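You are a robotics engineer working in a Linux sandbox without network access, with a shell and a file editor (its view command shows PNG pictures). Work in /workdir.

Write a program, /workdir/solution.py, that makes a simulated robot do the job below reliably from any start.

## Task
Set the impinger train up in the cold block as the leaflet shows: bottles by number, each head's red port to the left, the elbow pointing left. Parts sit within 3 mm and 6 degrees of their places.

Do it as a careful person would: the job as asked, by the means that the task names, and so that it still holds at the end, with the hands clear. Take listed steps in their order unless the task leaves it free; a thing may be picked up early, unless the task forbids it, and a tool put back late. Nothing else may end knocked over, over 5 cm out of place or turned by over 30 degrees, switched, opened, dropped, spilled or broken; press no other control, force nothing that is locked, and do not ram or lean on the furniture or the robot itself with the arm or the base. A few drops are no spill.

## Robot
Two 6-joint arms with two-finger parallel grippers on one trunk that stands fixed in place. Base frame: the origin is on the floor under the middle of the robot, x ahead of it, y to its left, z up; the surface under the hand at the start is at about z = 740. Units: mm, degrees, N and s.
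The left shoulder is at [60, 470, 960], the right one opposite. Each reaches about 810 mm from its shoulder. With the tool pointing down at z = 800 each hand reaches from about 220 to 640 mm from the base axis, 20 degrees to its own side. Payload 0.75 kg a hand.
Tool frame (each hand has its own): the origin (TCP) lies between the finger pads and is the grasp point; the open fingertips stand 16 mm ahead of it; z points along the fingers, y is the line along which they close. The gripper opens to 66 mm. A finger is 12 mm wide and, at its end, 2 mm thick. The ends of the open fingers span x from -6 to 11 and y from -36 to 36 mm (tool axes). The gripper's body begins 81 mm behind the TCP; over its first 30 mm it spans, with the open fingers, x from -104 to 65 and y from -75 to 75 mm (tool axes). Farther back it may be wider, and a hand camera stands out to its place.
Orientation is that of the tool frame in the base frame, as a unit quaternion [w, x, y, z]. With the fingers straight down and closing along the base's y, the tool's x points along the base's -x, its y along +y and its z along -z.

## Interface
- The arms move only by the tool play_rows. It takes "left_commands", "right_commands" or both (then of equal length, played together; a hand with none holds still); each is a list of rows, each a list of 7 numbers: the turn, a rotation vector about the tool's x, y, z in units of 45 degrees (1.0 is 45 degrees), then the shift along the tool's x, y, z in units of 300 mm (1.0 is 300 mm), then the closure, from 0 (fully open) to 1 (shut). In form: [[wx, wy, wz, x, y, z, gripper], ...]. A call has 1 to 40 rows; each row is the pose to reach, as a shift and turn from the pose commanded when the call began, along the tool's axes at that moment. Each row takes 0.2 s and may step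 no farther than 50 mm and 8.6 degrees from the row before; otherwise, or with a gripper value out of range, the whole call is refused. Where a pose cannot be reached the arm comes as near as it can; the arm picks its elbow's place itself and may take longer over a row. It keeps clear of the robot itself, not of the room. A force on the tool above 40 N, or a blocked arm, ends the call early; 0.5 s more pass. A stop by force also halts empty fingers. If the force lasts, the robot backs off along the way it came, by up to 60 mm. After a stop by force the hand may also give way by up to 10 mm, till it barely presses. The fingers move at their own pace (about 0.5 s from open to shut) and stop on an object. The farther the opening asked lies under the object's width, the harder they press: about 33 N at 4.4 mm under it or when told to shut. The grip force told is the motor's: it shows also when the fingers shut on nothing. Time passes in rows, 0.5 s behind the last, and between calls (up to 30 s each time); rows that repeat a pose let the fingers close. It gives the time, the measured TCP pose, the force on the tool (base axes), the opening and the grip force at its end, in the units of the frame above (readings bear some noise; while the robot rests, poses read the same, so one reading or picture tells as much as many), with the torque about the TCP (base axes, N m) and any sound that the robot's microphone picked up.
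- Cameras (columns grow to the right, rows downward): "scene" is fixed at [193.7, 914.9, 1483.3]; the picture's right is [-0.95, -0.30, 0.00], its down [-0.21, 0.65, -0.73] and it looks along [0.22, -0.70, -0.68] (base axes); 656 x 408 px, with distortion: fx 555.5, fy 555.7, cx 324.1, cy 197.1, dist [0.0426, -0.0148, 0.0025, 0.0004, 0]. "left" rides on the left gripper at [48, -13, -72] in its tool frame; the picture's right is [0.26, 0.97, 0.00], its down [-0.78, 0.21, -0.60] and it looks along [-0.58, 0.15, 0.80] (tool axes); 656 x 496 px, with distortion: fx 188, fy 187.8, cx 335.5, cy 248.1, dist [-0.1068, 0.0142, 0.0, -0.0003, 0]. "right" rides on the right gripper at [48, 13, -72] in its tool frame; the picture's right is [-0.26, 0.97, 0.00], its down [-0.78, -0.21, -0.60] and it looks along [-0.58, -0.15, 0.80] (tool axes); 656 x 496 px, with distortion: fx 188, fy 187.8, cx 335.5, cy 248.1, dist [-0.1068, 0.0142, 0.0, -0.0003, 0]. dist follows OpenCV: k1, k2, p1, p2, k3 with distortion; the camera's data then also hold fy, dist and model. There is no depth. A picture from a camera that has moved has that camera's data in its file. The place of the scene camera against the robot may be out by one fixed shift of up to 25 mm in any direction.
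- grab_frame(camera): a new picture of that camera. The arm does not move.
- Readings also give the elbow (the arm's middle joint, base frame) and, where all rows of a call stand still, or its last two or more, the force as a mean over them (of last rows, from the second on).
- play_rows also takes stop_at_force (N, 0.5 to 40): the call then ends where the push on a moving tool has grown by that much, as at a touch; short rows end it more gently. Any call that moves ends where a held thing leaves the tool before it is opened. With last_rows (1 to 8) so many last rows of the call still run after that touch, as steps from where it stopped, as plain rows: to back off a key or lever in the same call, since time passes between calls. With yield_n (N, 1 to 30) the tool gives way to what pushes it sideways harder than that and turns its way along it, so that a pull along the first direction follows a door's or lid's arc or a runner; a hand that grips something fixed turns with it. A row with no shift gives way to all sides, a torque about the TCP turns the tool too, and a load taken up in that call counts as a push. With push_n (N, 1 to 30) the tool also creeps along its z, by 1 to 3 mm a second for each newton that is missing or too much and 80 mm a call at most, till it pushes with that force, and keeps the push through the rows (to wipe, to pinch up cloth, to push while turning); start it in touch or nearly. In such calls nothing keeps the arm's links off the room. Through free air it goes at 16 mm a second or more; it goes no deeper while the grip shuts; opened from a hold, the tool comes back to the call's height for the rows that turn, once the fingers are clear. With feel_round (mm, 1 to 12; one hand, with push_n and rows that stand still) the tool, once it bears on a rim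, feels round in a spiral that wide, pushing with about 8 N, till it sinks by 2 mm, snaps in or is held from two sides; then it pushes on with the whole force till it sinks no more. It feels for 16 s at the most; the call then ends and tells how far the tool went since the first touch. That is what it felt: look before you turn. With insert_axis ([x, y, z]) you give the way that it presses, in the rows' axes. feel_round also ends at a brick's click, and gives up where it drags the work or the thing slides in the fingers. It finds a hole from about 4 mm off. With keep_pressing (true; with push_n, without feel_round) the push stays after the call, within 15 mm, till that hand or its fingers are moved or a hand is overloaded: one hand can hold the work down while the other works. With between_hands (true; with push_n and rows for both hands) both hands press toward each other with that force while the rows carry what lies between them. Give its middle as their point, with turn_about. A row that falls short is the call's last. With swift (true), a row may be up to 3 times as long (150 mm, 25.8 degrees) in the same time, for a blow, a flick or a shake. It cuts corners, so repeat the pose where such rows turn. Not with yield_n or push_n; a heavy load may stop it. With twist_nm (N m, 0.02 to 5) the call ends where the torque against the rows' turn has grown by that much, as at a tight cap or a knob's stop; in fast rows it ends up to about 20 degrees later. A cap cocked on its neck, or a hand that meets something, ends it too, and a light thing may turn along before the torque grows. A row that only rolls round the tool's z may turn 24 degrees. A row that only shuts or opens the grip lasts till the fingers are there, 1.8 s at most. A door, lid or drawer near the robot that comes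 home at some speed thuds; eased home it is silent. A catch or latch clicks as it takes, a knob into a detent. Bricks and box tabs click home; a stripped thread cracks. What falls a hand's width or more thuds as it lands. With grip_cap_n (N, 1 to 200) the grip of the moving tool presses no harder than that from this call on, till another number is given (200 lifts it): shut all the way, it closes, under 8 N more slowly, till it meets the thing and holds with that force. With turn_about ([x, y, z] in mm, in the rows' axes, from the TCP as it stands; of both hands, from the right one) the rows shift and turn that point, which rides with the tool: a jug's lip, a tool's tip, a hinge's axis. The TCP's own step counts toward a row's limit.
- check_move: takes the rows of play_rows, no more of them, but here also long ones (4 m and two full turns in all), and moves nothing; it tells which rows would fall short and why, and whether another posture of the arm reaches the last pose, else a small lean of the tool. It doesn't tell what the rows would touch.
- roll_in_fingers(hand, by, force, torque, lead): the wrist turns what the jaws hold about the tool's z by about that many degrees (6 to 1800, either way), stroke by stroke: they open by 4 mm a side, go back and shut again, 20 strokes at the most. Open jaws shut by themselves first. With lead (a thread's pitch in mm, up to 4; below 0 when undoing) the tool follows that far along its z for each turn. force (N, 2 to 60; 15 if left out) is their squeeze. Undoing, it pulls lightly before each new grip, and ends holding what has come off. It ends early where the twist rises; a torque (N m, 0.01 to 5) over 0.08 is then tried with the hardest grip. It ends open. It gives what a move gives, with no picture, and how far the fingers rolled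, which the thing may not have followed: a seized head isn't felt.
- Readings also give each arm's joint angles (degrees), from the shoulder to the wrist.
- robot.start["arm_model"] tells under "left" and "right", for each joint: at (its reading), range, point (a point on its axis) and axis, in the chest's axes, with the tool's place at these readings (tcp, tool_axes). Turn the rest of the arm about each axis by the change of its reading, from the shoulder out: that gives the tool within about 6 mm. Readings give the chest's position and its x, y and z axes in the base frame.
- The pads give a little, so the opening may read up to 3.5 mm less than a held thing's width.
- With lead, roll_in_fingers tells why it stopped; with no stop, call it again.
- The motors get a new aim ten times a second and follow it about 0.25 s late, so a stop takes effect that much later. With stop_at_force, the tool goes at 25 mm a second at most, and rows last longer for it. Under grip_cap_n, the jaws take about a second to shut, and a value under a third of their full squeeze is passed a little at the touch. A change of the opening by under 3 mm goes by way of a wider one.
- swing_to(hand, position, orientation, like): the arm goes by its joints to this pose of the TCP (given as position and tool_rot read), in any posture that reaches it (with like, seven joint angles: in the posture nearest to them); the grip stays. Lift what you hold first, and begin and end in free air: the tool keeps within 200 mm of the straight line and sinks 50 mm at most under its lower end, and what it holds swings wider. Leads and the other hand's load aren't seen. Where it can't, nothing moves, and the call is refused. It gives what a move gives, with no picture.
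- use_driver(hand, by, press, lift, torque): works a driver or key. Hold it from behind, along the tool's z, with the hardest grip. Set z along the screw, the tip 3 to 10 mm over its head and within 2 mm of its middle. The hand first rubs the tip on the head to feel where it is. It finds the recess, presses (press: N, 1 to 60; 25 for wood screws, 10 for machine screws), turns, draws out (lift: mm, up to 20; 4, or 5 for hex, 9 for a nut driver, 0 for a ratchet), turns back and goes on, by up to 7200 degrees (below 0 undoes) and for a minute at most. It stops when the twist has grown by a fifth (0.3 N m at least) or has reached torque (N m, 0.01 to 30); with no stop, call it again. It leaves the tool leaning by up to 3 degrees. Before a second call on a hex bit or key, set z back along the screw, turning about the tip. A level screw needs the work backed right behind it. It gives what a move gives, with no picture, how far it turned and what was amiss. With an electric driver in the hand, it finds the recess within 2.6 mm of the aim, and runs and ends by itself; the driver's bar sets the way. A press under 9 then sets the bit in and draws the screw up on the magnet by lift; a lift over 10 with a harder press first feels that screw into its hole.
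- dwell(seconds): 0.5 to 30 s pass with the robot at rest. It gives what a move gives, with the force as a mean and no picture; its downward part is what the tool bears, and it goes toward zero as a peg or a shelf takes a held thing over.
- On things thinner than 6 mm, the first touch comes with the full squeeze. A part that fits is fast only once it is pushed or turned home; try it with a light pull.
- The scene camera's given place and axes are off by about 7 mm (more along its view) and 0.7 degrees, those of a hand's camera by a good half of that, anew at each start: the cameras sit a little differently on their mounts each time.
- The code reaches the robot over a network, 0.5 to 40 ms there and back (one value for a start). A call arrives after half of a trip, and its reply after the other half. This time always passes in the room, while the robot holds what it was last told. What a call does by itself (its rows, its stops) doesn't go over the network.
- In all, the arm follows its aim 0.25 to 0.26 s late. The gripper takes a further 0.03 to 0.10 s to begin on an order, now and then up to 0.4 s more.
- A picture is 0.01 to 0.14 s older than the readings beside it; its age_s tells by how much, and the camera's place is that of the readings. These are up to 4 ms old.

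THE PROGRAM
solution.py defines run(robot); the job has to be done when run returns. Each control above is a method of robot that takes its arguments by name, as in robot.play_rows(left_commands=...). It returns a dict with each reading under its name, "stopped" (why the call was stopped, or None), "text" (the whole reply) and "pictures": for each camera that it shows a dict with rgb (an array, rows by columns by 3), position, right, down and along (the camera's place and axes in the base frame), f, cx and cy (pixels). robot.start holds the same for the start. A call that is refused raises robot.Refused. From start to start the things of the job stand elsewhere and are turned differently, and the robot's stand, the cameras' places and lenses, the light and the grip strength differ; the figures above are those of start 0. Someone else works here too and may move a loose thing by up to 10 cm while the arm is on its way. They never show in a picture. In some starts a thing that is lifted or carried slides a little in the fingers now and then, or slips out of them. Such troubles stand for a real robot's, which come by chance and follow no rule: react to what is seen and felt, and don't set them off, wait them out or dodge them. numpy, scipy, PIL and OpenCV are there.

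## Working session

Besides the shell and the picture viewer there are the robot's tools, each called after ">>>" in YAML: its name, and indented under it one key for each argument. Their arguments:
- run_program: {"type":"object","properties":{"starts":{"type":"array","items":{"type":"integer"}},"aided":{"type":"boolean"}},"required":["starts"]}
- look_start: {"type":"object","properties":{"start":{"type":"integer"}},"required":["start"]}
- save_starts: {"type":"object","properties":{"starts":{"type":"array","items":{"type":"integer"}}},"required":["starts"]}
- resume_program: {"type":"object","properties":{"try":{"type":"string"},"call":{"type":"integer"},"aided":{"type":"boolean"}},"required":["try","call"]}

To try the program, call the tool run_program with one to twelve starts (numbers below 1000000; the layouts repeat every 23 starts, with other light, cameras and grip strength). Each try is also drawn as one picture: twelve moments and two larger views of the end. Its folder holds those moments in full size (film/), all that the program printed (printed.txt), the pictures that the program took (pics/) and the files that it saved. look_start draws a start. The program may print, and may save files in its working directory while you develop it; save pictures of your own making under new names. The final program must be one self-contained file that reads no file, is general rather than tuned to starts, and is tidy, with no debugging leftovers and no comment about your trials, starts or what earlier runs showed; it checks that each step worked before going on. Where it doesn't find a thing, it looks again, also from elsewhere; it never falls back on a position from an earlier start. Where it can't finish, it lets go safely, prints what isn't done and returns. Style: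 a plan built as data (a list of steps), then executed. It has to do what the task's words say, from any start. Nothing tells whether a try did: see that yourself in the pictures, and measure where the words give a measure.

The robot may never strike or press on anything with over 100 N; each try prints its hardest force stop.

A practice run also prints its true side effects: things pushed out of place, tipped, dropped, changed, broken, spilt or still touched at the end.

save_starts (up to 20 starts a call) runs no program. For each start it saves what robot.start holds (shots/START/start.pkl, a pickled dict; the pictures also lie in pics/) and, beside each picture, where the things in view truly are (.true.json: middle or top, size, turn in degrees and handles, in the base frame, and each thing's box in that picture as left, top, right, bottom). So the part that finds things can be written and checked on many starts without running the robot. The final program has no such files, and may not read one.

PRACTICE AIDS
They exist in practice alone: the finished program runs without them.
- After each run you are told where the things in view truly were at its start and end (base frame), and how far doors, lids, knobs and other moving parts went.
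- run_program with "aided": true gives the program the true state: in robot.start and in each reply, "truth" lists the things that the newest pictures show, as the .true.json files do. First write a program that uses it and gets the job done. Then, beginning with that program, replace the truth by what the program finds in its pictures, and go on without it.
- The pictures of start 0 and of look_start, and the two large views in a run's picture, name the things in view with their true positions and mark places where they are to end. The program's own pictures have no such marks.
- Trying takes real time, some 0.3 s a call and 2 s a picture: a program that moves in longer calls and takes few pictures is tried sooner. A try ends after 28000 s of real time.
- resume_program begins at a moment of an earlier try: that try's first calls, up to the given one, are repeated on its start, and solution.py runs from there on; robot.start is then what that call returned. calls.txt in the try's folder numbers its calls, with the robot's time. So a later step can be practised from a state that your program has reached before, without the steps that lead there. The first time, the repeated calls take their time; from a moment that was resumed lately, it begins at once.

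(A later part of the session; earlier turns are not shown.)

```bash
cd /workdir && cat src/s3_vision.py src/s5_belief.py
```

```text
# ---------------------------------------------------------------- pictures

# Hue (degrees), its tolerance and the least saturation of each paint, once the table is grey.
PAINTS = {RED: (0, 14, 0.35), ORANGE: (26, 8, 0.45), YELLOW: (43, 11, 0.4), GREEN: (135, 30, 0.25),
          CYAN: (198, 10, 0.25), BLUE: (220, 12, 0.3), PURPLE: (275, 25, 0.25)}
# Brightness of the unpainted surfaces against the table's.
SHADES = {GREY: 1.0, BLACK: 0.3, WHITE: 1.6, PALE: 1.35, GLASS: 1.2, PLAIN: 1.0}


def _palette():
    hues = np.float32([[[PAINTS[c][0], 1, 1] if c in PAINTS else [0, 0, 0] for c in COLOURS]])
    rgb = cv2.cvtColor(hues, cv2.COLOR_HSV2RGB)[0]
    limits = np.array([PAINTS.get(c, (0, 0, 0)) for c in COLOURS], np.float32)
    return rgb - rgb.mean(1, keepdims=True), np.array([SHADES.get(c, 1.0) for c in COLOURS]), limits


CHROMA, SHADE, PAINT_LIMITS = _palette()


def could_be(hsv, colour):
    """Whether pixels may show the given colours; lenient, for use close to an edge."""
    hue, saturation, value = hsv[..., 0], hsv[..., 1], hsv[..., 2]
    centre, tolerance, least = np.moveaxis(PAINT_LIMITS[colour], -1, 0)
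    paint = (np.abs((hue - centre + 180) % 360 - 180) < 1.5 * tolerance) & (saturation > 0.7 * least)
    return np.where(colour >= RED, paint & (value > 0.15),
                    np.where(colour == BLACK, value < 0.7,
                             (colour == GREY) | (colour == GLASS) | ((saturation < 0.35) & (value > 0.45))))


def sample(image, uv):
    """Interpolated pixels at an array of picture coordinates."""
    flat = uv.reshape(-1, 2).astype(np.float32)
    grid = np.resize(flat, (len(flat) // 512 + 1, 512, 2))
    out = cv2.remap(image, grid, None, cv2.INTER_LINEAR, borderMode=cv2.BORDER_REPLICATE)
    return out.reshape(-1, *image.shape[2:])[:len(flat)].reshape(*uv.shape[:-1], *image.shape[2:])


class View:
    """One picture, with the camera's pose and the robot's parts that may hide things in it."""

    def __init__(self, picture, pose):
        self.rgb, self.pose = np.asarray(picture["rgb"]), pose
        self.focal = np.array([picture["f"], picture.get("fy", picture["f"])], float)
        self.centre = np.array([picture["cx"], picture["cy"]], float)
        self.dist = np.array(picture.get("dist", np.zeros(5)), float)
        self.grey = np.full(3, 120.0, np.float32)
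        self.robot_parts = []

    @property
    def eye(self):
        return self.pose[:3, 3]

    def project(self, points):
        """Picture coordinates of points in the base frame, and whether they lie in the picture."""
        local = (points - self.eye) @ self.pose[:3, :3]
        depth = np.maximum(local[..., 2], 1e-3)
        x, y = local[..., 0] / depth, local[..., 1] / depth
        k1, k2, p1, p2, k3 = self.dist
        r = np.minimum(x * x + y * y, 9.0)
        gain = 1 + r * (k1 + r * (k2 + r * k3))
        uv = np.stack([x * gain + 2 * p1 * x * y + p2 * (r + 2 * x * x),
                       y * gain + p1 * (r + 2 * y * y) + 2 * p2 * x * y], -1) * self.focal + self.centre
        height, width = self.rgb.shape[:2]
        inside = (uv[..., 0] > 3) & (uv[..., 0] < width - 4) & (uv[..., 1] > 3) & (uv[..., 1] < height - 4)
        return uv, inside & (depth > 15) & (r < 5)

    def rays(self, uv):
        matrix = np.array([[self.focal[0], 0, self.centre[0]], [0, self.focal[1], self.centre[1]], [0, 0, 1]])
        flat = cv2.undistortPointsIter(np.asarray(uv, float).reshape(-1, 1, 2), matrix, self.dist, None, None,
                                       (cv2.TERM_CRITERIA_COUNT, 20, 0)).reshape(-1, 2)
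        return unit(np.c_[flat, np.ones(len(flat))]) @ self.pose[:3, :3].T

    def colours(self, uv):
        """Colours at picture coordinates, scaled so that the table is (1, 1, 1)."""
        return sample(self.rgb, uv).astype(np.float32) / self.grey

    def balance(self):
        """Takes the table's colour from the picture, if it shows enough of the table."""
        grid = np.stack(np.meshgrid(np.arange(290, 780, 15.0), np.arange(-600, 600, 15.0), [TABLE]), -1)
        uv, inside = self.project(grid.reshape(-1, 3))
        pixels = sample(self.rgb, uv[inside]).astype(np.float32).reshape(-1, 3)
        pixels = pixels[(pixels.min(1) > 0.7 * pixels.max(1)) & (pixels.max(1) > 55)]
        if len(pixels) < 150:
            return False
        level = pixels.mean(1)
        self.grey = np.median(pixels[np.abs(level / np.median(level) - 1) < 0.15], axis=0)
        return True

    def labels(self):
        """The colour class of every pixel."""
        smooth = cv2.GaussianBlur(self.rgb, (0, 0), 0.6).astype(np.float32) / self.grey
        hue, saturation, value = cv2.split(cv2.cvtColor(smooth, cv2.COLOR_RGB2HSV))
        labels = np.where(value < 0.55, BLACK, np.where(value > 1.22, WHITE, GREY)).astype(np.uint8)
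        for colour, (centre, tolerance, least) in PAINTS.items():
            near = np.abs((hue - centre + 180) % 360 - 180) <= tolerance
            labels[near & (saturation > least) & (saturation * value > 0.14)] = colour
        return labels

    def dark(self):
        return self.labels == BLACK

    def without(self, bodies):
        """A copy in which the pixels that the given bodies explain are black, which says nothing."""
        height, width = self.labels.shape
        uv = np.stack(np.meshgrid(np.arange(1.5, width, 4), np.arange(1.5, height, 4)), -1)
        _, colour, which = (part.reshape(uv.shape[:2]) for part in self.cast(bodies, self.rays(uv)))

        def spread_out(mask, size=1):
            mask = cv2.dilate(mask.astype(np.uint8), np.ones((size, size), np.uint8))
            return cv2.resize(mask, (width, height), interpolation=cv2.INTER_NEAREST) > 0

        explained = spread_out(which >= 0) & (self.labels == GREY)
        explained |= spread_out((which >= 0) & (colour < RED)) & (self.labels == WHITE)
        for paint in PAINTS:
            explained |= spread_out(colour == paint, 3) & (self.labels == paint)
        rest = copy.copy(self)
        rest.labels, rest.dark = np.where(explained, BLACK, self.labels).astype(np.uint8), self.dark
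        return rest

    def cast(self, bodies, rays):
        """Depth, colour and index of the first of the (shape, pose) bodies along each ray."""
        depth, colour, which = np.full(len(rays), np.inf), np.full(len(rays), GREY), np.full(len(rays), -1)
        for i, (shape, pose) in enumerate(bodies):
            toward = moved(pose, shape.middle) - self.eye
            square = toward @ toward - shape.size ** 2
            near = np.flatnonzero(rays @ toward > np.sqrt(square)) if square > 0 else np.arange(len(rays))
            if len(near):
                d, c = shape.cast(moved(inverse(pose), self.eye), rays[near] @ pose[:3, :3])
                first = d < depth[near]
                near = near[first]
                depth[near], colour[near], which[near] = d[first], c[first], i
        return depth, colour, which


# ---------------------------------------------------------------- fitting a shape's outline

class Outline:
    """The points of a shape where a view should show an edge, with the colours on either side."""
    STEP = 0.5

    def __init__(self, view, shape, pose, others):
        self.view = view
        points, tangents = shape.outline(moved(inverse(pose), view.eye))
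        world, along = moved(pose, points), tangents @ pose[:3, :3].T
        sight = unit(world - view.eye)
        keep = np.flatnonzero(view.project(world)[1] & (np.abs((sight * along).sum(1)) < 0.97))
        reach = norm(world[keep] - view.eye, axis=1)
        across = unit(np.cross(sight[keep], along[keep])) / view.focal[0]
        rays = unit(np.vstack([sight[keep] + k * across for k in (-0.3, 0.3, -1.6, 1.6)]))
        cast = view.cast([(shape, pose)] + others + view.robot_parts, rays)
        depth, colour, which = (part.reshape(4, -1) for part in cast)
        own = (which[:2] == 0) & (np.abs(depth[:2] - reach) < 2 + 0.03 * reach)
        good = own.any(0) & (depth.min(0) > reach - 8 - 0.05 * reach) & (colour[0] != colour[1])
        good &= (colour[:2] == colour[2:]).all(0) & (colour != PLAIN).all(0)
        keep, self.across = keep[good], across[good] @ pose[:3, :3] * view.focal[0]
        self.points, self.tangents = points[keep], tangents[keep]
        self.before, self.after = colour[0, good], colour[1, good]
        painted = (self.before >= RED) | (self.after >= RED)
        painted &= ~((which[:2] == 0) & (colour[:2] == BLACK)).any(0)[good]
        self.painted = painted
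        self.shaded = ~painted & (colour[:2] == WHITE).any(0)[good]     # white may look darker than its ground
        brighter = np.sign(SHADE[self.after] - SHADE[self.before])[:, None] * np.full(3, 0.4)
        self.contrast = np.where(painted[:, None], unit(CHROMA[self.after] - CHROMA[self.before]), brighter)

    def linearise(self, pose):
        """Picture places and normals of the points, and their travel (px) per twist of the shape."""
        stack = self.points + np.vstack([np.zeros(3), 0.1 * np.eye(3)])[:, None]
        uv = self.view.project(moved(pose, stack))[0]
        gradient = np.moveaxis(uv[1:] - uv[0], 0, 2) / 0.1
        tangent = np.einsum("nij,nj->ni", gradient, self.tangents)
        normal = unit(np.c_[tangent[:, 1], -tangent[:, 0]])
        pull = np.einsum("ni,nij->nj", normal, gradient)
        sign = np.sign((pull * self.across).sum(1))[:, None]
        return uv[0], normal * sign, np.c_[pull, np.cross(self.points, pull) * RAD] * sign

    def responses(self, uv, normal, reach):
        """Strength of the expected edge at offsets along each normal; and which points are hidden."""
        offsets = np.arange(-reach - 2.5, reach + 2.51, self.STEP)
        rgb = self.view.colours(uv[:, None] + offsets[:, None] * normal[:, None])
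        hsv = cv2.cvtColor(rgb, cv2.COLOR_RGB2HSV)
        signal = np.einsum("nkc,nc->nk", rgb, self.contrast)
        slope = signal[:, 6:-4] - signal[:, 4:-6] + signal[:, 7:-3] - signal[:, 3:-7]
        fits = could_be(hsv[:, 2:-8], self.before[:, None]) & could_be(hsv[:, 8:-2], self.after[:, None])
        middle = len(offsets) // 2
        dark = (hsv[..., 2] < 0.5) & (hsv[..., 1] < 0.35)
        hidden = dark[:, middle - 5:middle + 6].all(1)
        return offsets[5:-5], np.maximum(slope, -0.6 * slope * self.shaded[:, None]), fits, hidden

    def measure(self, pose, reach):
        """Offsets (px) of the edges found, their travel matrix, and which points found one."""
        uv, normal, travel = self.linearise(pose)
        offsets, slope, fits, hidden = self.responses(uv, normal, reach + 1.5)
        peaks = fits & (np.abs(offsets) <= reach) & (slope >= np.roll(slope, 1, 1)) & (slope >= np.roll(slope, -1, 1))
        best = np.argmax(np.sqrt(slope) * peaks * np.exp(-0.5 * (offsets / reach) ** 2), 1)
        rows = np.arange(len(best))
        strength = slope[rows, best] * peaks[rows, best]
        around = np.clip(best[:, None] + np.arange(-3, 4), 0, len(offsets) - 1)
        weight = np.maximum(slope[rows[:, None], around] - 0.5 * strength[:, None], 0)
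        found = (weight * offsets[around]).sum(1) / (weight.sum(1) + 1e-9)
        return found, travel, np.clip((strength - 0.04) / 0.15, 0, 1), hidden


@dataclass
class Fit:
    pose: np.ndarray
    information: np.ndarray    # of the edges alone, on the twist in the shape's axes
    pull: np.ndarray           # the edges' gradient at the fitted pose
    support: float             # share of the expected outline that shows
    count: int                 # outline points that found their edge
    expected: int              # those that should have


EDGE_NOISE = 0.6


def best_nearby(outlines, pose, spread):
    """Of many poses drawn around the given one, the twist whose outline meets the most edges."""
    draws = np.random.default_rng(0).normal(size=(600, 6)) * np.linspace(0, 1.4, 600)[:, None]
    twists = draws @ np.linalg.cholesky(spread).T
    score = -0.004 * (draws ** 2).sum(1) * sum(len(o.points) for o in outlines)
    for outline in outlines:
        uv, normal, travel = outline.linearise(pose)
        moves = travel @ twists.T
        reach = min(np.ceil(np.abs(moves).max()), 24)
        _, slope, fits, _ = outline.responses(uv, normal, reach)
        merit = cv2.GaussianBlur((np.minimum(slope / 0.25, 1) * fits).astype(np.float32), (9, 1), 0)
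        columns = np.clip(np.round((moves + reach) / Outline.STEP).astype(int), 0, merit.shape[1] - 1)
        score += np.take_along_axis(merit, columns, 1).sum(0)
    return twists[np.argmax(score)]


def fit_shape(views, shape, guess, spread, others):
    """The pose near the guess (covariance: spread) at which the shape's outline best fits the views."""
    pose, prior, fit = guess, np.linalg.inv(spread), None
    for stage, reaches in enumerate(((), (4, 3), (2.5, 2, 1.5))):
        if stage != 1 or norm(twist_of(inverse(guess) @ pose)) > 1.5:
            outlines = [o for o in (Outline(v, shape, pose, others) for v in views) if len(o.points) >= 6]
        if not outlines:
            return None
        if stage == 0:
            pose = pose @ pose_of(best_nearby(outlines, pose, spread))
        for reach in reaches:
            found, travel, trust, hidden = map(np.concatenate, zip(*(o.measure(pose, reach) for o in outlines)))
            step, drift = np.zeros(6), twist_of(inverse(guess) @ pose)
            for _ in range(3):
                miss = found - travel @ step
                weight = trust / (1 + (miss / (0.3 * reach)) ** 2) / EDGE_NOISE ** 2
                information = travel.T @ (travel * weight[:, None])
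                step = np.linalg.solve(information + prior, travel.T @ (weight * found) - prior @ drift)
            pose, miss = pose @ pose_of(step), found - travel @ step
            met = (trust > 0.15) & (np.abs(miss) < 1)
            painted = np.concatenate([o.painted for o in outlines])
            say = np.where(painted, 1, min(0.25, (0.2 * (painted & ~hidden).sum() + 2) / ((~painted).sum() + 1))) * ~hidden
            fit = Fit(pose, information, travel.T @ (weight * miss), met @ say / (say.sum() + 1e-9),
                      met.sum(), (~hidden).sum())
    return fit


# ---------------------------------------------------------------- what is known, and how well

CAMERA_MOUNT = {"left": pose_of([48.33, -12.79, -72.33, -31.2, -23.98, 72.39]),
                "right": pose_of([48.33, 12.79, -72.33, -25.72, -33.39, 100.82])}
JOINT_PLAY = np.array([0.06, 0.12, 0.12, 0.2, 0.2, 0.2])


def variances(mm, degrees):
    """Covariance of a twist from its standard deviations, each one number or three."""
    return np.diag(np.r_[np.broadcast_to(mm, 3), np.broadcast_to(degrees, 3)] ** 2.0)


class Thing:
    """A rigid thing; its pose is in the base frame or, while a hand holds it, in that tool's."""

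    def __init__(self, kind, pose):
        self.kind, self.pose, self.holder, self.slots = kind, pose, None, None
        self.doubts = 0            # pictures in a row that failed to show it


class Belief:
    """A Kalman filter over both arms' joint errors, their cameras' mounts and all things' poses."""
    OFFSET, PLAY, MOUNT, BASE, ARM_SIZE = np.arange(6), np.arange(6, 12), np.arange(12, 18), np.arange(18, 21), 21
    ARM_PRIOR = np.r_[np.full(6, 1.8), JOINT_PLAY, 3, 3, 5, np.full(3, 0.35), np.full(3, 1.2)] ** 2

    def __init__(self):
        self.errors = {hand: np.zeros(self.ARM_SIZE) for hand in HANDS}
        self.first = {hand: i * self.ARM_SIZE for i, hand in enumerate(HANDS)}
        self.reading = {hand: None for hand in HANDS}
        self.things = []
        self.cov = np.diag(np.tile(self.ARM_PRIOR, 2))

    # ---- arms

    def arm_moved(self, hand, reading):
        """Takes new joint readings; the joints' play is forgotten as they turn."""
        if self.reading[hand] is not None:
            keep = np.exp(-np.abs(reading - self.reading[hand]) / 30)
            slots = self.first[hand] + self.PLAY
            self.errors[hand][self.PLAY] *= keep
            self.cov[slots] *= keep[:, None]
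            self.cov[:, slots] *= keep
            self.cov[slots, slots] += JOINT_PLAY ** 2 * (1 - keep ** 2)
        self.reading[hand] = reading

    def _joint_error(self, hand):
        return self.errors[hand][self.OFFSET] + self.errors[hand][self.PLAY]

    def tool(self, hand, q=None):
        """The tool's true pose, now or at other readings."""
        joints = (self.reading[hand] if q is None else q) + self._joint_error(hand)
        return shift(*self.errors[hand][self.BASE]) @ tool_pose(hand, joints)

    def posture(self, hand, pose):
        """The readings at which the tool truly has a pose."""
        return posture(hand, shift(*-self.errors[hand][self.BASE]) @ pose) - self._joint_error(hand)

    def forearm(self, hand, q=None):
        return link_frames(hand, (self.reading[hand] if q is None else q) + self._joint_error(hand))[2]

    def jacobian(self, hand, point):
        return jacobian(hand, self.reading[hand] + self._joint_error(hand), point)

    def mount(self, hand):
        return CAMERA_MOUNT[hand] @ pose_of(self.errors[hand][self.MOUNT])

    def camera(self, hand):
        return self.tool(hand) @ self.mount(hand)

    def _tool_slope(self, hand):
        """The tool's twist about the base's origin per unit of every unknown."""
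        slope, first = np.zeros((6, len(self.cov))), self.first[hand]
        slope[:, first + self.OFFSET] = slope[:, first + self.PLAY] = self.jacobian(hand, np.zeros(3))
        slope[:3, first + self.BASE] = np.eye(3)
        return slope

    def _camera_slope(self, hand):
        slope = self._tool_slope(hand)
        slope[:, self.first[hand] + self.MOUNT] = adjoint(self.camera(hand))
        return slope

    # ---- things

    def place(self, thing):
        return self.tool(thing.holder) @ thing.pose if thing.holder else thing.pose

    def slope(self, thing, camera=None):
        """The thing's twist in its own axes, against the base or a camera, per unit of every unknown."""
        outer = self._tool_slope(thing.holder) if thing.holder else np.zeros((6, len(self.cov)))
        if camera:
            outer -= self._camera_slope(camera)
        slope = adjoint(inverse(self.place(thing))) @ outer
        if thing.slots is not None:
            slope[:, thing.slots] += np.eye(6)
        return slope

    def spread(self, thing, camera=None):
        slope = self.slope(thing, camera)
        return slope @ self.cov @ slope.T

    def add(self, thing, spread):
        thing.slots = len(self.cov) + np.arange(6)
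        self.cov = np.pad(self.cov, (0, 6))
        self.things.append(thing)
        self.loosen(thing, spread)

    def remove(self, thing):
        self.cov = np.delete(np.delete(self.cov, thing.slots, 0), thing.slots, 1)
        self.things.remove(thing)
        for other in self.things:
            other.slots = other.slots - 6 * (other.slots[0] > thing.slots[0])
        thing.slots = None

    def loosen(self, thing, spread):
        self.cov[np.ix_(thing.slots, thing.slots)] += spread

    def hand_to(self, thing, holder):
        """The thing goes into a hand, or out of it, at the place where it is."""
        place, slope = self.place(thing), self.slope(thing)
        if holder:
            slope -= adjoint(inverse(place)) @ self._tool_slope(holder)
        change = np.eye(len(self.cov))
        change[thing.slots] = slope
        self.cov = change @ self.cov @ change.T
        thing.holder, thing.pose = holder, inverse(self.tool(holder)) @ place if holder else place

    # ---- learning

    def learn(self, slope, information, evidence):
        """Takes in a measurement of slope @ unknowns, given in information form."""
        cross = self.cov @ slope.T
        damping = np.linalg.inv(np.eye(len(slope)) + information @ slope @ cross)
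        change = cross @ damping @ evidence
        self.cov -= cross @ damping @ information @ cross.T
        self.cov = (self.cov + self.cov.T) / 2
        for hand in HANDS:
            self.errors[hand] += change[self.first[hand]:][:self.ARM_SIZE]
        for thing in self.things:
            thing.pose = thing.pose @ pose_of(change[thing.slots])

    def assume(self, thing, pose, spread, base=None):
        """Takes in that the thing has about this pose, in the base frame or on another thing."""
        slope = self.slope(thing)
        if base:
            pose = self.place(base) @ pose
            slope -= adjoint(inverse(self.place(thing)) @ self.place(base)) @ self.slope(base)
        information = np.linalg.inv(spread)
        self.learn(slope, information, information @ twist_of(inverse(self.place(thing)) @ pose))

    def see(self, thing, hand, fit, floor):
        """Takes in a fit from that hand's camera, trusting it no better than floor."""
        evidence = fit.information @ twist_of(inverse(self.place(thing)) @ fit.pose) + fit.pull
        soften = np.linalg.inv(np.eye(6) + fit.information @ floor)
        self.learn(self.slope(thing, hand), soften @ fit.information, soften @ evidence)
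```

```bash
cd /workdir && cat src/s6_arms.py src/s7_search.py
```

```text
# ---------------------------------------------------------------- driving the arms

# A joint comes to rest SAG beyond its command, give or take FRICTION against the way it came.
SAG = np.array([0, 1.25, 0.65, 0, 0, 0])
FRICTION = np.array([0.25, 0.85, 0.5, 0.1, 0.12, 0.25])
STIFFNESS = np.array([14, 45, 45, 12, 17, 5.0])        # N mm per square degree
WRIST = np.arange(6) > 2


class Arms:
    """Commands in joint space, turned into rows; every reply goes into the belief."""

    def __init__(self, robot, belief):
        self.robot, self.belief = robot, belief
        self.command = dict.fromkeys(HANDS)
        self.closure = dict.fromkeys(HANDS, 0.0)
        self.width = {}
        self._note(robot.start)
        self.picture_shift = {
            hand: robot.start["pictures"][hand]["position"] - (self._read(robot.start, hand) @ CAMERA_MOUNT[hand])[:3, 3]
            for hand in HANDS}

    @staticmethod
    def _read(reply, hand):
        pose = shift(*reply[f"{hand}_position"])
        pose[:3, :3] = Rotation.from_quat(np.roll(reply[f"{hand}_tool_rot"], -1)).as_matrix()
        return pose

    def _note(self, reply):
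        for hand in HANDS:
            self._note_pose(hand, self._read(reply, hand))
            self.width[hand] = reply[f"{hand}_width"]

    def _note_pose(self, hand, pose):
        q = posture(hand, pose)
        if not np.isnan(q).any():
            self.belief.arm_moved(hand, q)

    def bodies(self, hand):
        """The fingers, the palm and the forearm as (shape, pose)."""
        tool, elbow = self.belief.tool(hand), self.belief.forearm(hand)
        return [(finger_bulk(max(0, round(self.width[hand]))), tool), (PALM[hand], tool), (FOREARM, elbow)]

    def picture(self, hand):
        picture = self.robot.grab_frame(camera=hand)["pictures"][hand]
        pose = shift(*(picture["position"] - self.picture_shift[hand]))
        pose[:3, :3] = Rotation.from_matrix(np.c_[picture["right"], picture["down"], picture["along"]]).as_matrix()
        self._note_pose(hand, pose @ inverse(CAMERA_MOUNT[hand]))
        return picture

    def swing(self, hand, q):
        """Goes to a command by the joints, so that the command is exactly known from then on."""
        pose = tool_pose(hand, q)
        orientation = np.roll(Rotation.from_matrix(pose[:3, :3]).as_quat(), 1)
        try:
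            self._note(self.robot.swing_to(hand=hand, position=pose[:3, 3].tolist(), orientation=orientation.tolist(),
                                           like=np.insert(q, 2, 0).tolist()))
        except self.robot.Refused as refusal:
            raise Trouble(f"the {hand} arm can't swing: {refusal}")
        self.command[hand] = q

    def _commanded(self, hand):
        if self.command[hand] is None:
            self.swing(hand, self.belief.reading[hand] - SAG)
        return self.command[hand]

    def _send(self, hand, rows, **options):
        self.command[hand] = None
        try:
            reply = self.robot.play_rows(**{f"{hand}_commands": rows}, **options)
        except self.robot.Refused as refusal:
            raise Trouble(f"the {hand} arm's move was refused: {refusal}")
        self._note(reply)
        self.closure[hand] = rows[-1][6]
        return reply

    def play(self, hand, commands, step=40.0, rest=0, closures=()):
        """Goes through joint commands, at most step mm a row, and stays for rest rows."""
        path = [self._commanded(hand)]
        for q in commands:
            poses = tool_pose(hand, np.linspace(path[-1], q, 9))
            gaps = np.array([twist_of(t) for t in inverse(poses[:-1]) @ poses[1:]])
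            count = int(8.2 * max(norm(gaps[:, :3], axis=1).max() / step, norm(gaps[:, 3:], axis=1).max() / 8)) + 1
            path += list(np.linspace(path[-1], q, count + 1)[1:])
        closures = [self.closure[hand]] * (len(path) - 1) + list(closures)
        closures += closures[-1:] * rest
        path += path[-1:] * (len(closures) + 1 - len(path))
        for first in range(0, len(closures), 40):
            poses = tool_pose(hand, np.array(path[first:first + 41]))
            twists = [twist_of(t) for t in inverse(poses[0]) @ poses[1:]]
            rows = [[*(t[3:] / 45).tolist(), *(t[:3] / 300).tolist(), float(c)] for t, c in zip(twists, closures[first:])]
            reply = self._send(hand, rows)
            if reply["stopped"] or "out of reach" in reply["text"]:
                raise Trouble(f"the {hand} arm stopped: {reply['stopped'] or 'out of reach'}")
            self.command[hand] = path[first + len(rows)]

    def travel(self, hand, postures, step=40.0, rest=2):
        """Goes through postures in free air, easing off at each."""
        commands, last = [], self.belief.reading[hand]
        for q in postures:
            commands += [q - SAG + FRICTION * np.tanh((q - last) / 2)] * 2
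            last = q
        self.play(hand, commands, step, rest)

    def line(self, hand, pose, step=10.0):
        """Takes the tool straight to a pose."""
        self._commanded(hand)
        start = self.belief.tool(hand)
        twist = twist_of(inverse(start) @ pose)
        count = int(norm(twist[:3]) / step) + 1
        qs = self.belief.posture(hand, np.array([start @ pose_of(twist * k / count) for k in range(1, count + 1)]))
        if joint_room(qs).min() < -2:
            raise Trouble(f"the {hand} arm can't go straight there")
        lead = FRICTION * np.tanh(np.diff(np.vstack([self.belief.reading[hand], qs]), axis=0) * count / 0.3)
        self.play(hand, qs - SAG + lead, rest=1)

    def _slope(self, hand, focus):
        return self.belief.jacobian(hand, moved(self.belief.tool(hand), focus))

    def miss(self, hand, pose, focus):
        """Shift of the focus (a point in the tool's frame) and turn that are still lacking."""
        tool = self.belief.tool(hand)
        return np.r_[moved(pose, focus) - moved(tool, focus), twist_of(pose @ inverse(tool))[3:]]

    def trim(self, hand, pose, focus, mm, degrees, tries, sway=0.5):
        """Nudges the joints till the focus is within mm (one number, or x, y, z) of where the pose has it.

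        The wrist does it alone where it can; a fading sway frees it from its friction.
        """
        scale = np.r_[np.broadcast_to(mm, 3), np.full(3, degrees)]
        for _ in range(tries):
            miss = self.miss(hand, pose, focus) / scale
            if max(norm(miss[:2]), abs(miss[2]), norm(miss[3:])) < 1:
                return
            slope = self._slope(hand, focus) / scale[:, None]
            change = np.linalg.lstsq(slope * WRIST, miss, rcond=None)[0]
            if np.abs(miss - slope @ change).max() > 0.8:
                change = np.linalg.solve(slope, miss)
            aim = self.belief.reading[hand] - SAG + change + FRICTION * np.tanh(change / 0.15) * ~WRIST
            fading = np.outer((1, -0.8, 0.6, -0.45, 0.3, 0), sway * np.sign(change) * WRIST * (np.abs(change) > 0.1))
            self.play(hand, aim + fading, rest=1)

    def sinking(self, hand, focus):
        """How a point in the tool's frame goes, per mm of height lost, when the shoulder alone lowers it."""
        way = self._slope(hand, focus)[:3, 1]
        return way / -way[2], 1 / -way[2]

    def sink(self, hand, focus, depth):
        """Lowers the tool by the shoulder alone, so that the other joints stay as they were trimmed."""
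        turn = np.outer(np.linspace(0, depth * self.sinking(hand, focus)[1], 4) + FRICTION[1], np.arange(6) == 1)
        self.play(hand, self.belief.reading[hand] - SAG + turn, rest=1)

    def press(self, hand, force, focus):
        """Pushes down with about that force at a point in the tool's frame."""
        slope = self._slope(hand, focus)
        push = -force * slope[2] / STIFFNESS
        self.play(hand, [self.belief.reading[hand] - SAG + push + FRICTION * np.tanh(push / 0.2)], step=8, rest=2)

    def feel(self, hand, force, radius):
        """Lets the hand push down and feel round for a hole."""
        down = -tool_pose(hand, self.belief.reading[hand])[2, :3]
        self._send(hand, [[0.0] * 6 + [self.closure[hand]]] * 5, push_n=force, feel_round=radius, insert_axis=down.tolist())

    def relax(self, hand):
        """Takes the strain out of the arm where it stands."""
        self.play(hand, [self.belief.reading[hand] - SAG])

    def open_to(self, hand, opening):
        closure = float(np.clip(1 - opening / OPENING, 0, 1))
        if abs(closure - self.closure[hand]) > 0.01:
            self.play(hand, [], closures=[closure] * 3)

    def shut(self, hand, width):
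        """Closes gently on something that wide, then squeezes."""
        self.play(hand, [], closures=[*np.linspace(self.closure[hand], 1 - max(width - 3, 0) / OPENING, 5)[1:], 1, 1, 1])


def tool_at(x, y, z, heading, pitch, roll=0):
    """A tool pose: fingers down, pitched outward toward the heading, rolled about themselves."""
    return shift(x, y, z) @ spin(2, heading) @ spin(1, -pitch) @ POINTING_DOWN @ spin(2, roll)


def own_side(hand, x, y, z, heading, pitch, roll=0):
    """A tool pose given for the left hand, mirrored for the right one."""
    side = SIDE[hand]
    return tool_at(x, side * y, z, side * heading, pitch, side * roll)


PARKED = (290, 540, 1080, 0, 10)
SURVEY = ((330, 60, 990, -45, 20, -30), (480, 90, 980, -35, 30, 25), (290, 270, 980, -20, 8), (520, 290, 975, -10, 15, -50),
          (540, 480, 975, 0, 10, 30), (310, 500, 980, -10, 8, 10))


# ---------------------------------------------------------------- finding things in pictures

def _merits():
    """What it says for a pose if a surface of one colour (row) shows as another (column)."""
    merit = np.full((len(COLOURS), len(COLOURS)), -0.4)
    merit[:, GREY], merit[:, WHITE], merit[:, BLACK] = -1, -0.7, 0
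    np.fill_diagonal(merit, 1)
    merit[WHITE, GREY], merit[ORANGE, YELLOW], merit[YELLOW, ORANGE] = -0.6, 0.3, 0.3
    merit[PALE] = merit[WHITE]
    return merit


MERIT = _merits()
WORKSPACE = (255, 820), (-570, 650)


@functools.lru_cache(maxsize=None)
def marks(shape):
    """Some points of a shape's coloured skin; each colour gets a fair say."""
    points, normals, colours = shape.skin(max(2.5, shape.size / 20))
    chosen, weights = [], []
    for colour in set(colours) - {GREY, GLASS, PLAIN}:
        own = np.flatnonzero(colours == colour)
        some = np.random.default_rng(0).permutation(own)[:int(7 * len(own) ** 0.5)]
        chosen += list(some)
        weights += [len(own) ** 0.5 / len(some) * (1 if colour >= RED else 0.2)] * len(some)
    return points[chosen], normals[chosen], colours[chosen], np.array(weights) / sum(weights)


def agreement(views, shape, poses):
    """For each pose, how well the pictures show the shape's colours where it would have them."""
    points, normals, colours, weights = marks(shape)
    world, facing = moved(poses, points), normals @ np.swapaxes(poses[:, :3, :3], 1, 2)
    score = np.zeros(len(poses))
    for view in views:
        uv, inside = view.project(world)
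        column, row = np.moveaxis(np.where(inside[..., None], uv + 0.5, 0).astype(int), -1, 0)
        area = np.maximum((facing * unit(view.eye - world)).sum(-1), 0)
        score += (area * inside * MERIT[colours, view.labels[row, column]]) @ weights
    return 4 * score / len(views)


def climb(views, shape, pose, spread, rounds=4, draws=70, seed=0):
    """Random search from a pose for better agreement. Returns the agreement and the pose."""
    rng, root = np.random.default_rng(seed), np.linalg.cholesky(spread)
    centre = np.zeros(6)
    for scale in 0.6 ** np.arange(rounds):
        twists = centre + scale * rng.normal(size=(draws, 6)) @ root.T * np.linspace(0, 1.3, draws)[:, None] ** 0.5
        scores = agreement(views, shape, pose @ poses_of(twists)) - 0.005 * (np.linalg.solve(root, twists.T) ** 2).sum(0)
        best = np.argsort(-scores)[:4]
        centre = twists[best].mean(0)
    return scores[best[0]], pose @ pose_of(centre)


def about(pose, point, mm, degrees):
    """Covariance in a pose's axes of errors that are given in base axes about one of its points."""
    carry = adjoint(inverse(pose) @ shift(*moved(pose, point)))
    return carry @ variances(mm, degrees) @ carry.T


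def tally(views, colour, heights):
    """On a grid over the table: the points, how many views show the colour there, and their share."""
    xs, ys = (np.arange(*span, 5.0) for span in WORKSPACE)
    grid = np.stack(np.meshgrid(xs, ys, TABLE + np.array(heights), indexing="ij"), -1)
    votes, voters = np.zeros((2, *grid.shape[:3]), np.float32)
    for view in views:
        mask = cv2.dilate((view.labels == colour).astype(np.uint8), np.ones((3, 3), np.uint8)) > 0
        near = np.nonzero(norm(grid - view.eye, axis=-1) < 540)
        uv, inside = view.project(grid[near])
        column, row = np.where(inside[:, None], uv + 0.5, 0).astype(int).T
        votes[near] += inside & mask[row, column]
        voters[near] += inside & (mask | (view.labels != BLACK))[row, column]
    return grid, votes, votes / (voters + 0.7)


def seeds(views, kind, colour):
    """Places where several views agree on one of a kind's colours."""
    points, _, colours = kind.shape.skin(4.0)
    blur = points[colours == colour].std(0).max() / 8 + 0.7
    grid, votes, share = tally(views, colour, kind.heights)
    weight = np.where(votes >= min(2, len(views)), share ** 3, 0)
    flat = cv2.GaussianBlur(weight.max(2), (0, 0), blur)
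    peaks = np.argwhere((flat >= cv2.dilate(flat, np.ones((5, 5), np.uint8))) & (flat > 0.004))
    found = []
    for i, j in sorted(peaks, key=lambda p: -flat[tuple(p)]):
        levels = weight[max(i - 2, 0):i + 3, max(j - 2, 0):j + 3].sum((0, 1)) ** 2 + 1e-9
        seed = np.r_[grid[i, j, 0, :2], grid[i, j, :, 2] @ levels / levels.sum()]
        if len(found) < 3 + 3 * kind.count and all(norm(seed - other) > 15 for other in found):
            found.append(seed)
    return found


def plate_pose(views, kind, cell=3.0):
    """Where a pale rectangular top lies: the views are laid over each other at its height and its rim is sought."""
    xs, ys = (np.arange(low - 60, high + 60, cell) for low, high in WORKSPACE)
    grid = np.stack(np.meshgrid(xs, ys, [TABLE + kind.heights[0]], indexing="ij"), -1)[:, :, 0]
    slopes, total = 0, 0.3
    for view in views:
        uv, inside = view.project(grid)
        level = view.colours(uv).min(-1)
        slope = np.array(np.gradient(cv2.GaussianBlur(np.log(level + 0.1), (0, 0), 0.7)))
        weight = cv2.erode((inside & (level > 0.5)).astype(np.uint8), np.ones((3, 3), np.uint8))
        weight = weight / (1 + (norm(grid - view.eye, axis=-1) / 350) ** 4)
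        slopes, total = slopes + weight * slope / (norm(slope, axis=0) + 0.03), total + weight
    slopes = [cv2.GaussianBlur(np.float32(slope / total), (0, 0), 0.8) for slope in slopes]
    half, best = kind.shape.high[:2], (0.2, None)
    steps = cell * np.arange(-(norm(half) // cell) - 2, norm(half) // cell + 3)
    around = np.stack(np.meshgrid(steps, steps, indexing="ij"), -1)
    for yaw in range(0, 180, 2):
        plate = np.clip(0.5 - (np.abs(around @ spin(2, yaw)[:2, :2]) - half).max(-1) / cell, 0, 1)
        score = sum(cv2.filter2D(slope, -1, np.float32(rim), borderType=cv2.BORDER_CONSTANT)
                    for slope, rim in zip(slopes, np.gradient(plate))) * cell / (4 * half.sum())
        i, j = np.unravel_index(score.argmax(), score.shape)
        if score[i, j] > best[0]:
            best = score[i, j], shift(xs[i], ys[j], TABLE) @ spin(2, yaw)
    return best[1]


def clearest(views, point, count, colour=None):
    """The views that show a point nearest and unhidden, above all those that have the colour there."""
    around = np.array(list(itertools.product((-5, 0, 5), repeat=3)))

    def distance(view):
        uv, inside = view.project(point + np.vstack([around, 3 * around]))
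        column, row = (uv[inside] + 0.5).astype(int).T
        clear = (~view.dark[row, column]).sum() / len(uv) * (1 if colour in view.labels[row, column] else 0.7)
        return norm(point - view.eye) / (clear ** 2 + 0.01)
    ranked = sorted((distance(view), i) for i, view in enumerate(views))
    return [views[i] for far, i in ranked[:count] if far < 1800]


def shown(view, shape, pose):
    """How much a view shows of a shape: its visible share over its distance squared."""
    uv, inside = view.project(moved(pose, marks(shape)[0]))
    column, row = (uv[inside] + 0.5).astype(int).T
    return (~view.dark[row, column]).sum() / len(uv) * (300 / norm(moved(pose, shape.middle) - view.eye)) ** 2


def guesses(kind, colour, seed):
    """Every way that a thing may rest with that colour at the seed; and that colour's points on it."""
    points, _, colours = kind.shape.skin(4.0)
    key = points[colours == colour].mean(0)
    poses = []
    for rest in kind.rests:
        upright_and_alike = rest[2, 2] > 0.99 and len(kind.turns) > 1
        headings = np.arange(0, kind.turns[1] if upright_and_alike else 360, 15)
        pose = spin(2, headings) @ rest
        pose[:, :2, 3] = seed[:2] - (pose[:, :3, :3] @ key)[:, :2]
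        pose[:, 2, 3] = TABLE - (points @ rest[2, :3]).min()
        poses.append(pose)
        above = seed[2] - moved(pose[0], key)[2]
        if kind.holds and 5 < above < (200 if rest[2, 2] > 0.99 else BLOCK_TOP + 10):
            poses.append(shift(z=above) @ pose)
    return np.concatenate(poses), points[colours == colour]


def rough_poses(views, kind, colour, seed, height, degrees):
    """Poses near a seed that agree best with the views' colours: score, pose and spread, best first."""
    poses, patch = guesses(kind, colour, seed)
    mm, found = 4 + 0.6 * patch.std(0).max(), []
    for pose in poses[np.argsort(-agreement(views, kind.shape, poses))]:
        if len(found) < 6 and all(difference(kind, pose, other)[1] > 35 for other in found):
            found.append(pose)
    spreads = [about(pose, patch.mean(0), (mm, mm, height), degrees) for pose in found]
    return sorted(((*climb(views, kind.shape, p, s), s) for p, s in zip(found, spreads)), key=lambda c: -c[0])


def identify(views, kind, colour, seed, known):
    """The best fit of a kind near a seed, with its merit, or None."""
    rough, best = rough_poses(views, kind, colour, seed, 4, (6, 6, 8)), None
    for score, pose, spread in rough[:3]:
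        if score > max(0.1, 0.7 * rough[0][0]):
            score, pose = climb(views, kind.shape, pose, spread / 3, 5, 90)
            fit = fit_shape(views, kind.shape, pose, spread / 6, known)
            if fit and 0.3 < fit.support < 0.75:
                fit = fit_shape(views, kind.shape, fit.pose, spread / 6, known)
            if fit and (best is None or fit.support + score / 2 > best[0]):
                best = fit.support + score / 2, fit
    if best and kind in BOTTLES:
        over = shift(z=sum(BAND)) @ spin(0, 180)
        other = fit_shape(views, kind.shape, best[1].pose @ over, about(best[1].pose @ over, Z * BAND[1], 0.5, 2), known)
        if other and other.count / other.expected > best[1].count / best[1].expected:
            best = best[0], other
    return best


def difference(kind, pose, other):
    """Distance and angle between two poses of a thing, leaving out turns that keep it the same."""
    gap = inverse(other) @ pose
    if len(kind.turns) > 2:
        return norm(gap[:3, 3]), angle_between(gap[:3, 2], Z)
    return norm(gap[:3, 3]), min(norm(twist_of(gap @ spin(2, turn))[3:]) for turn in kind.turns)
```

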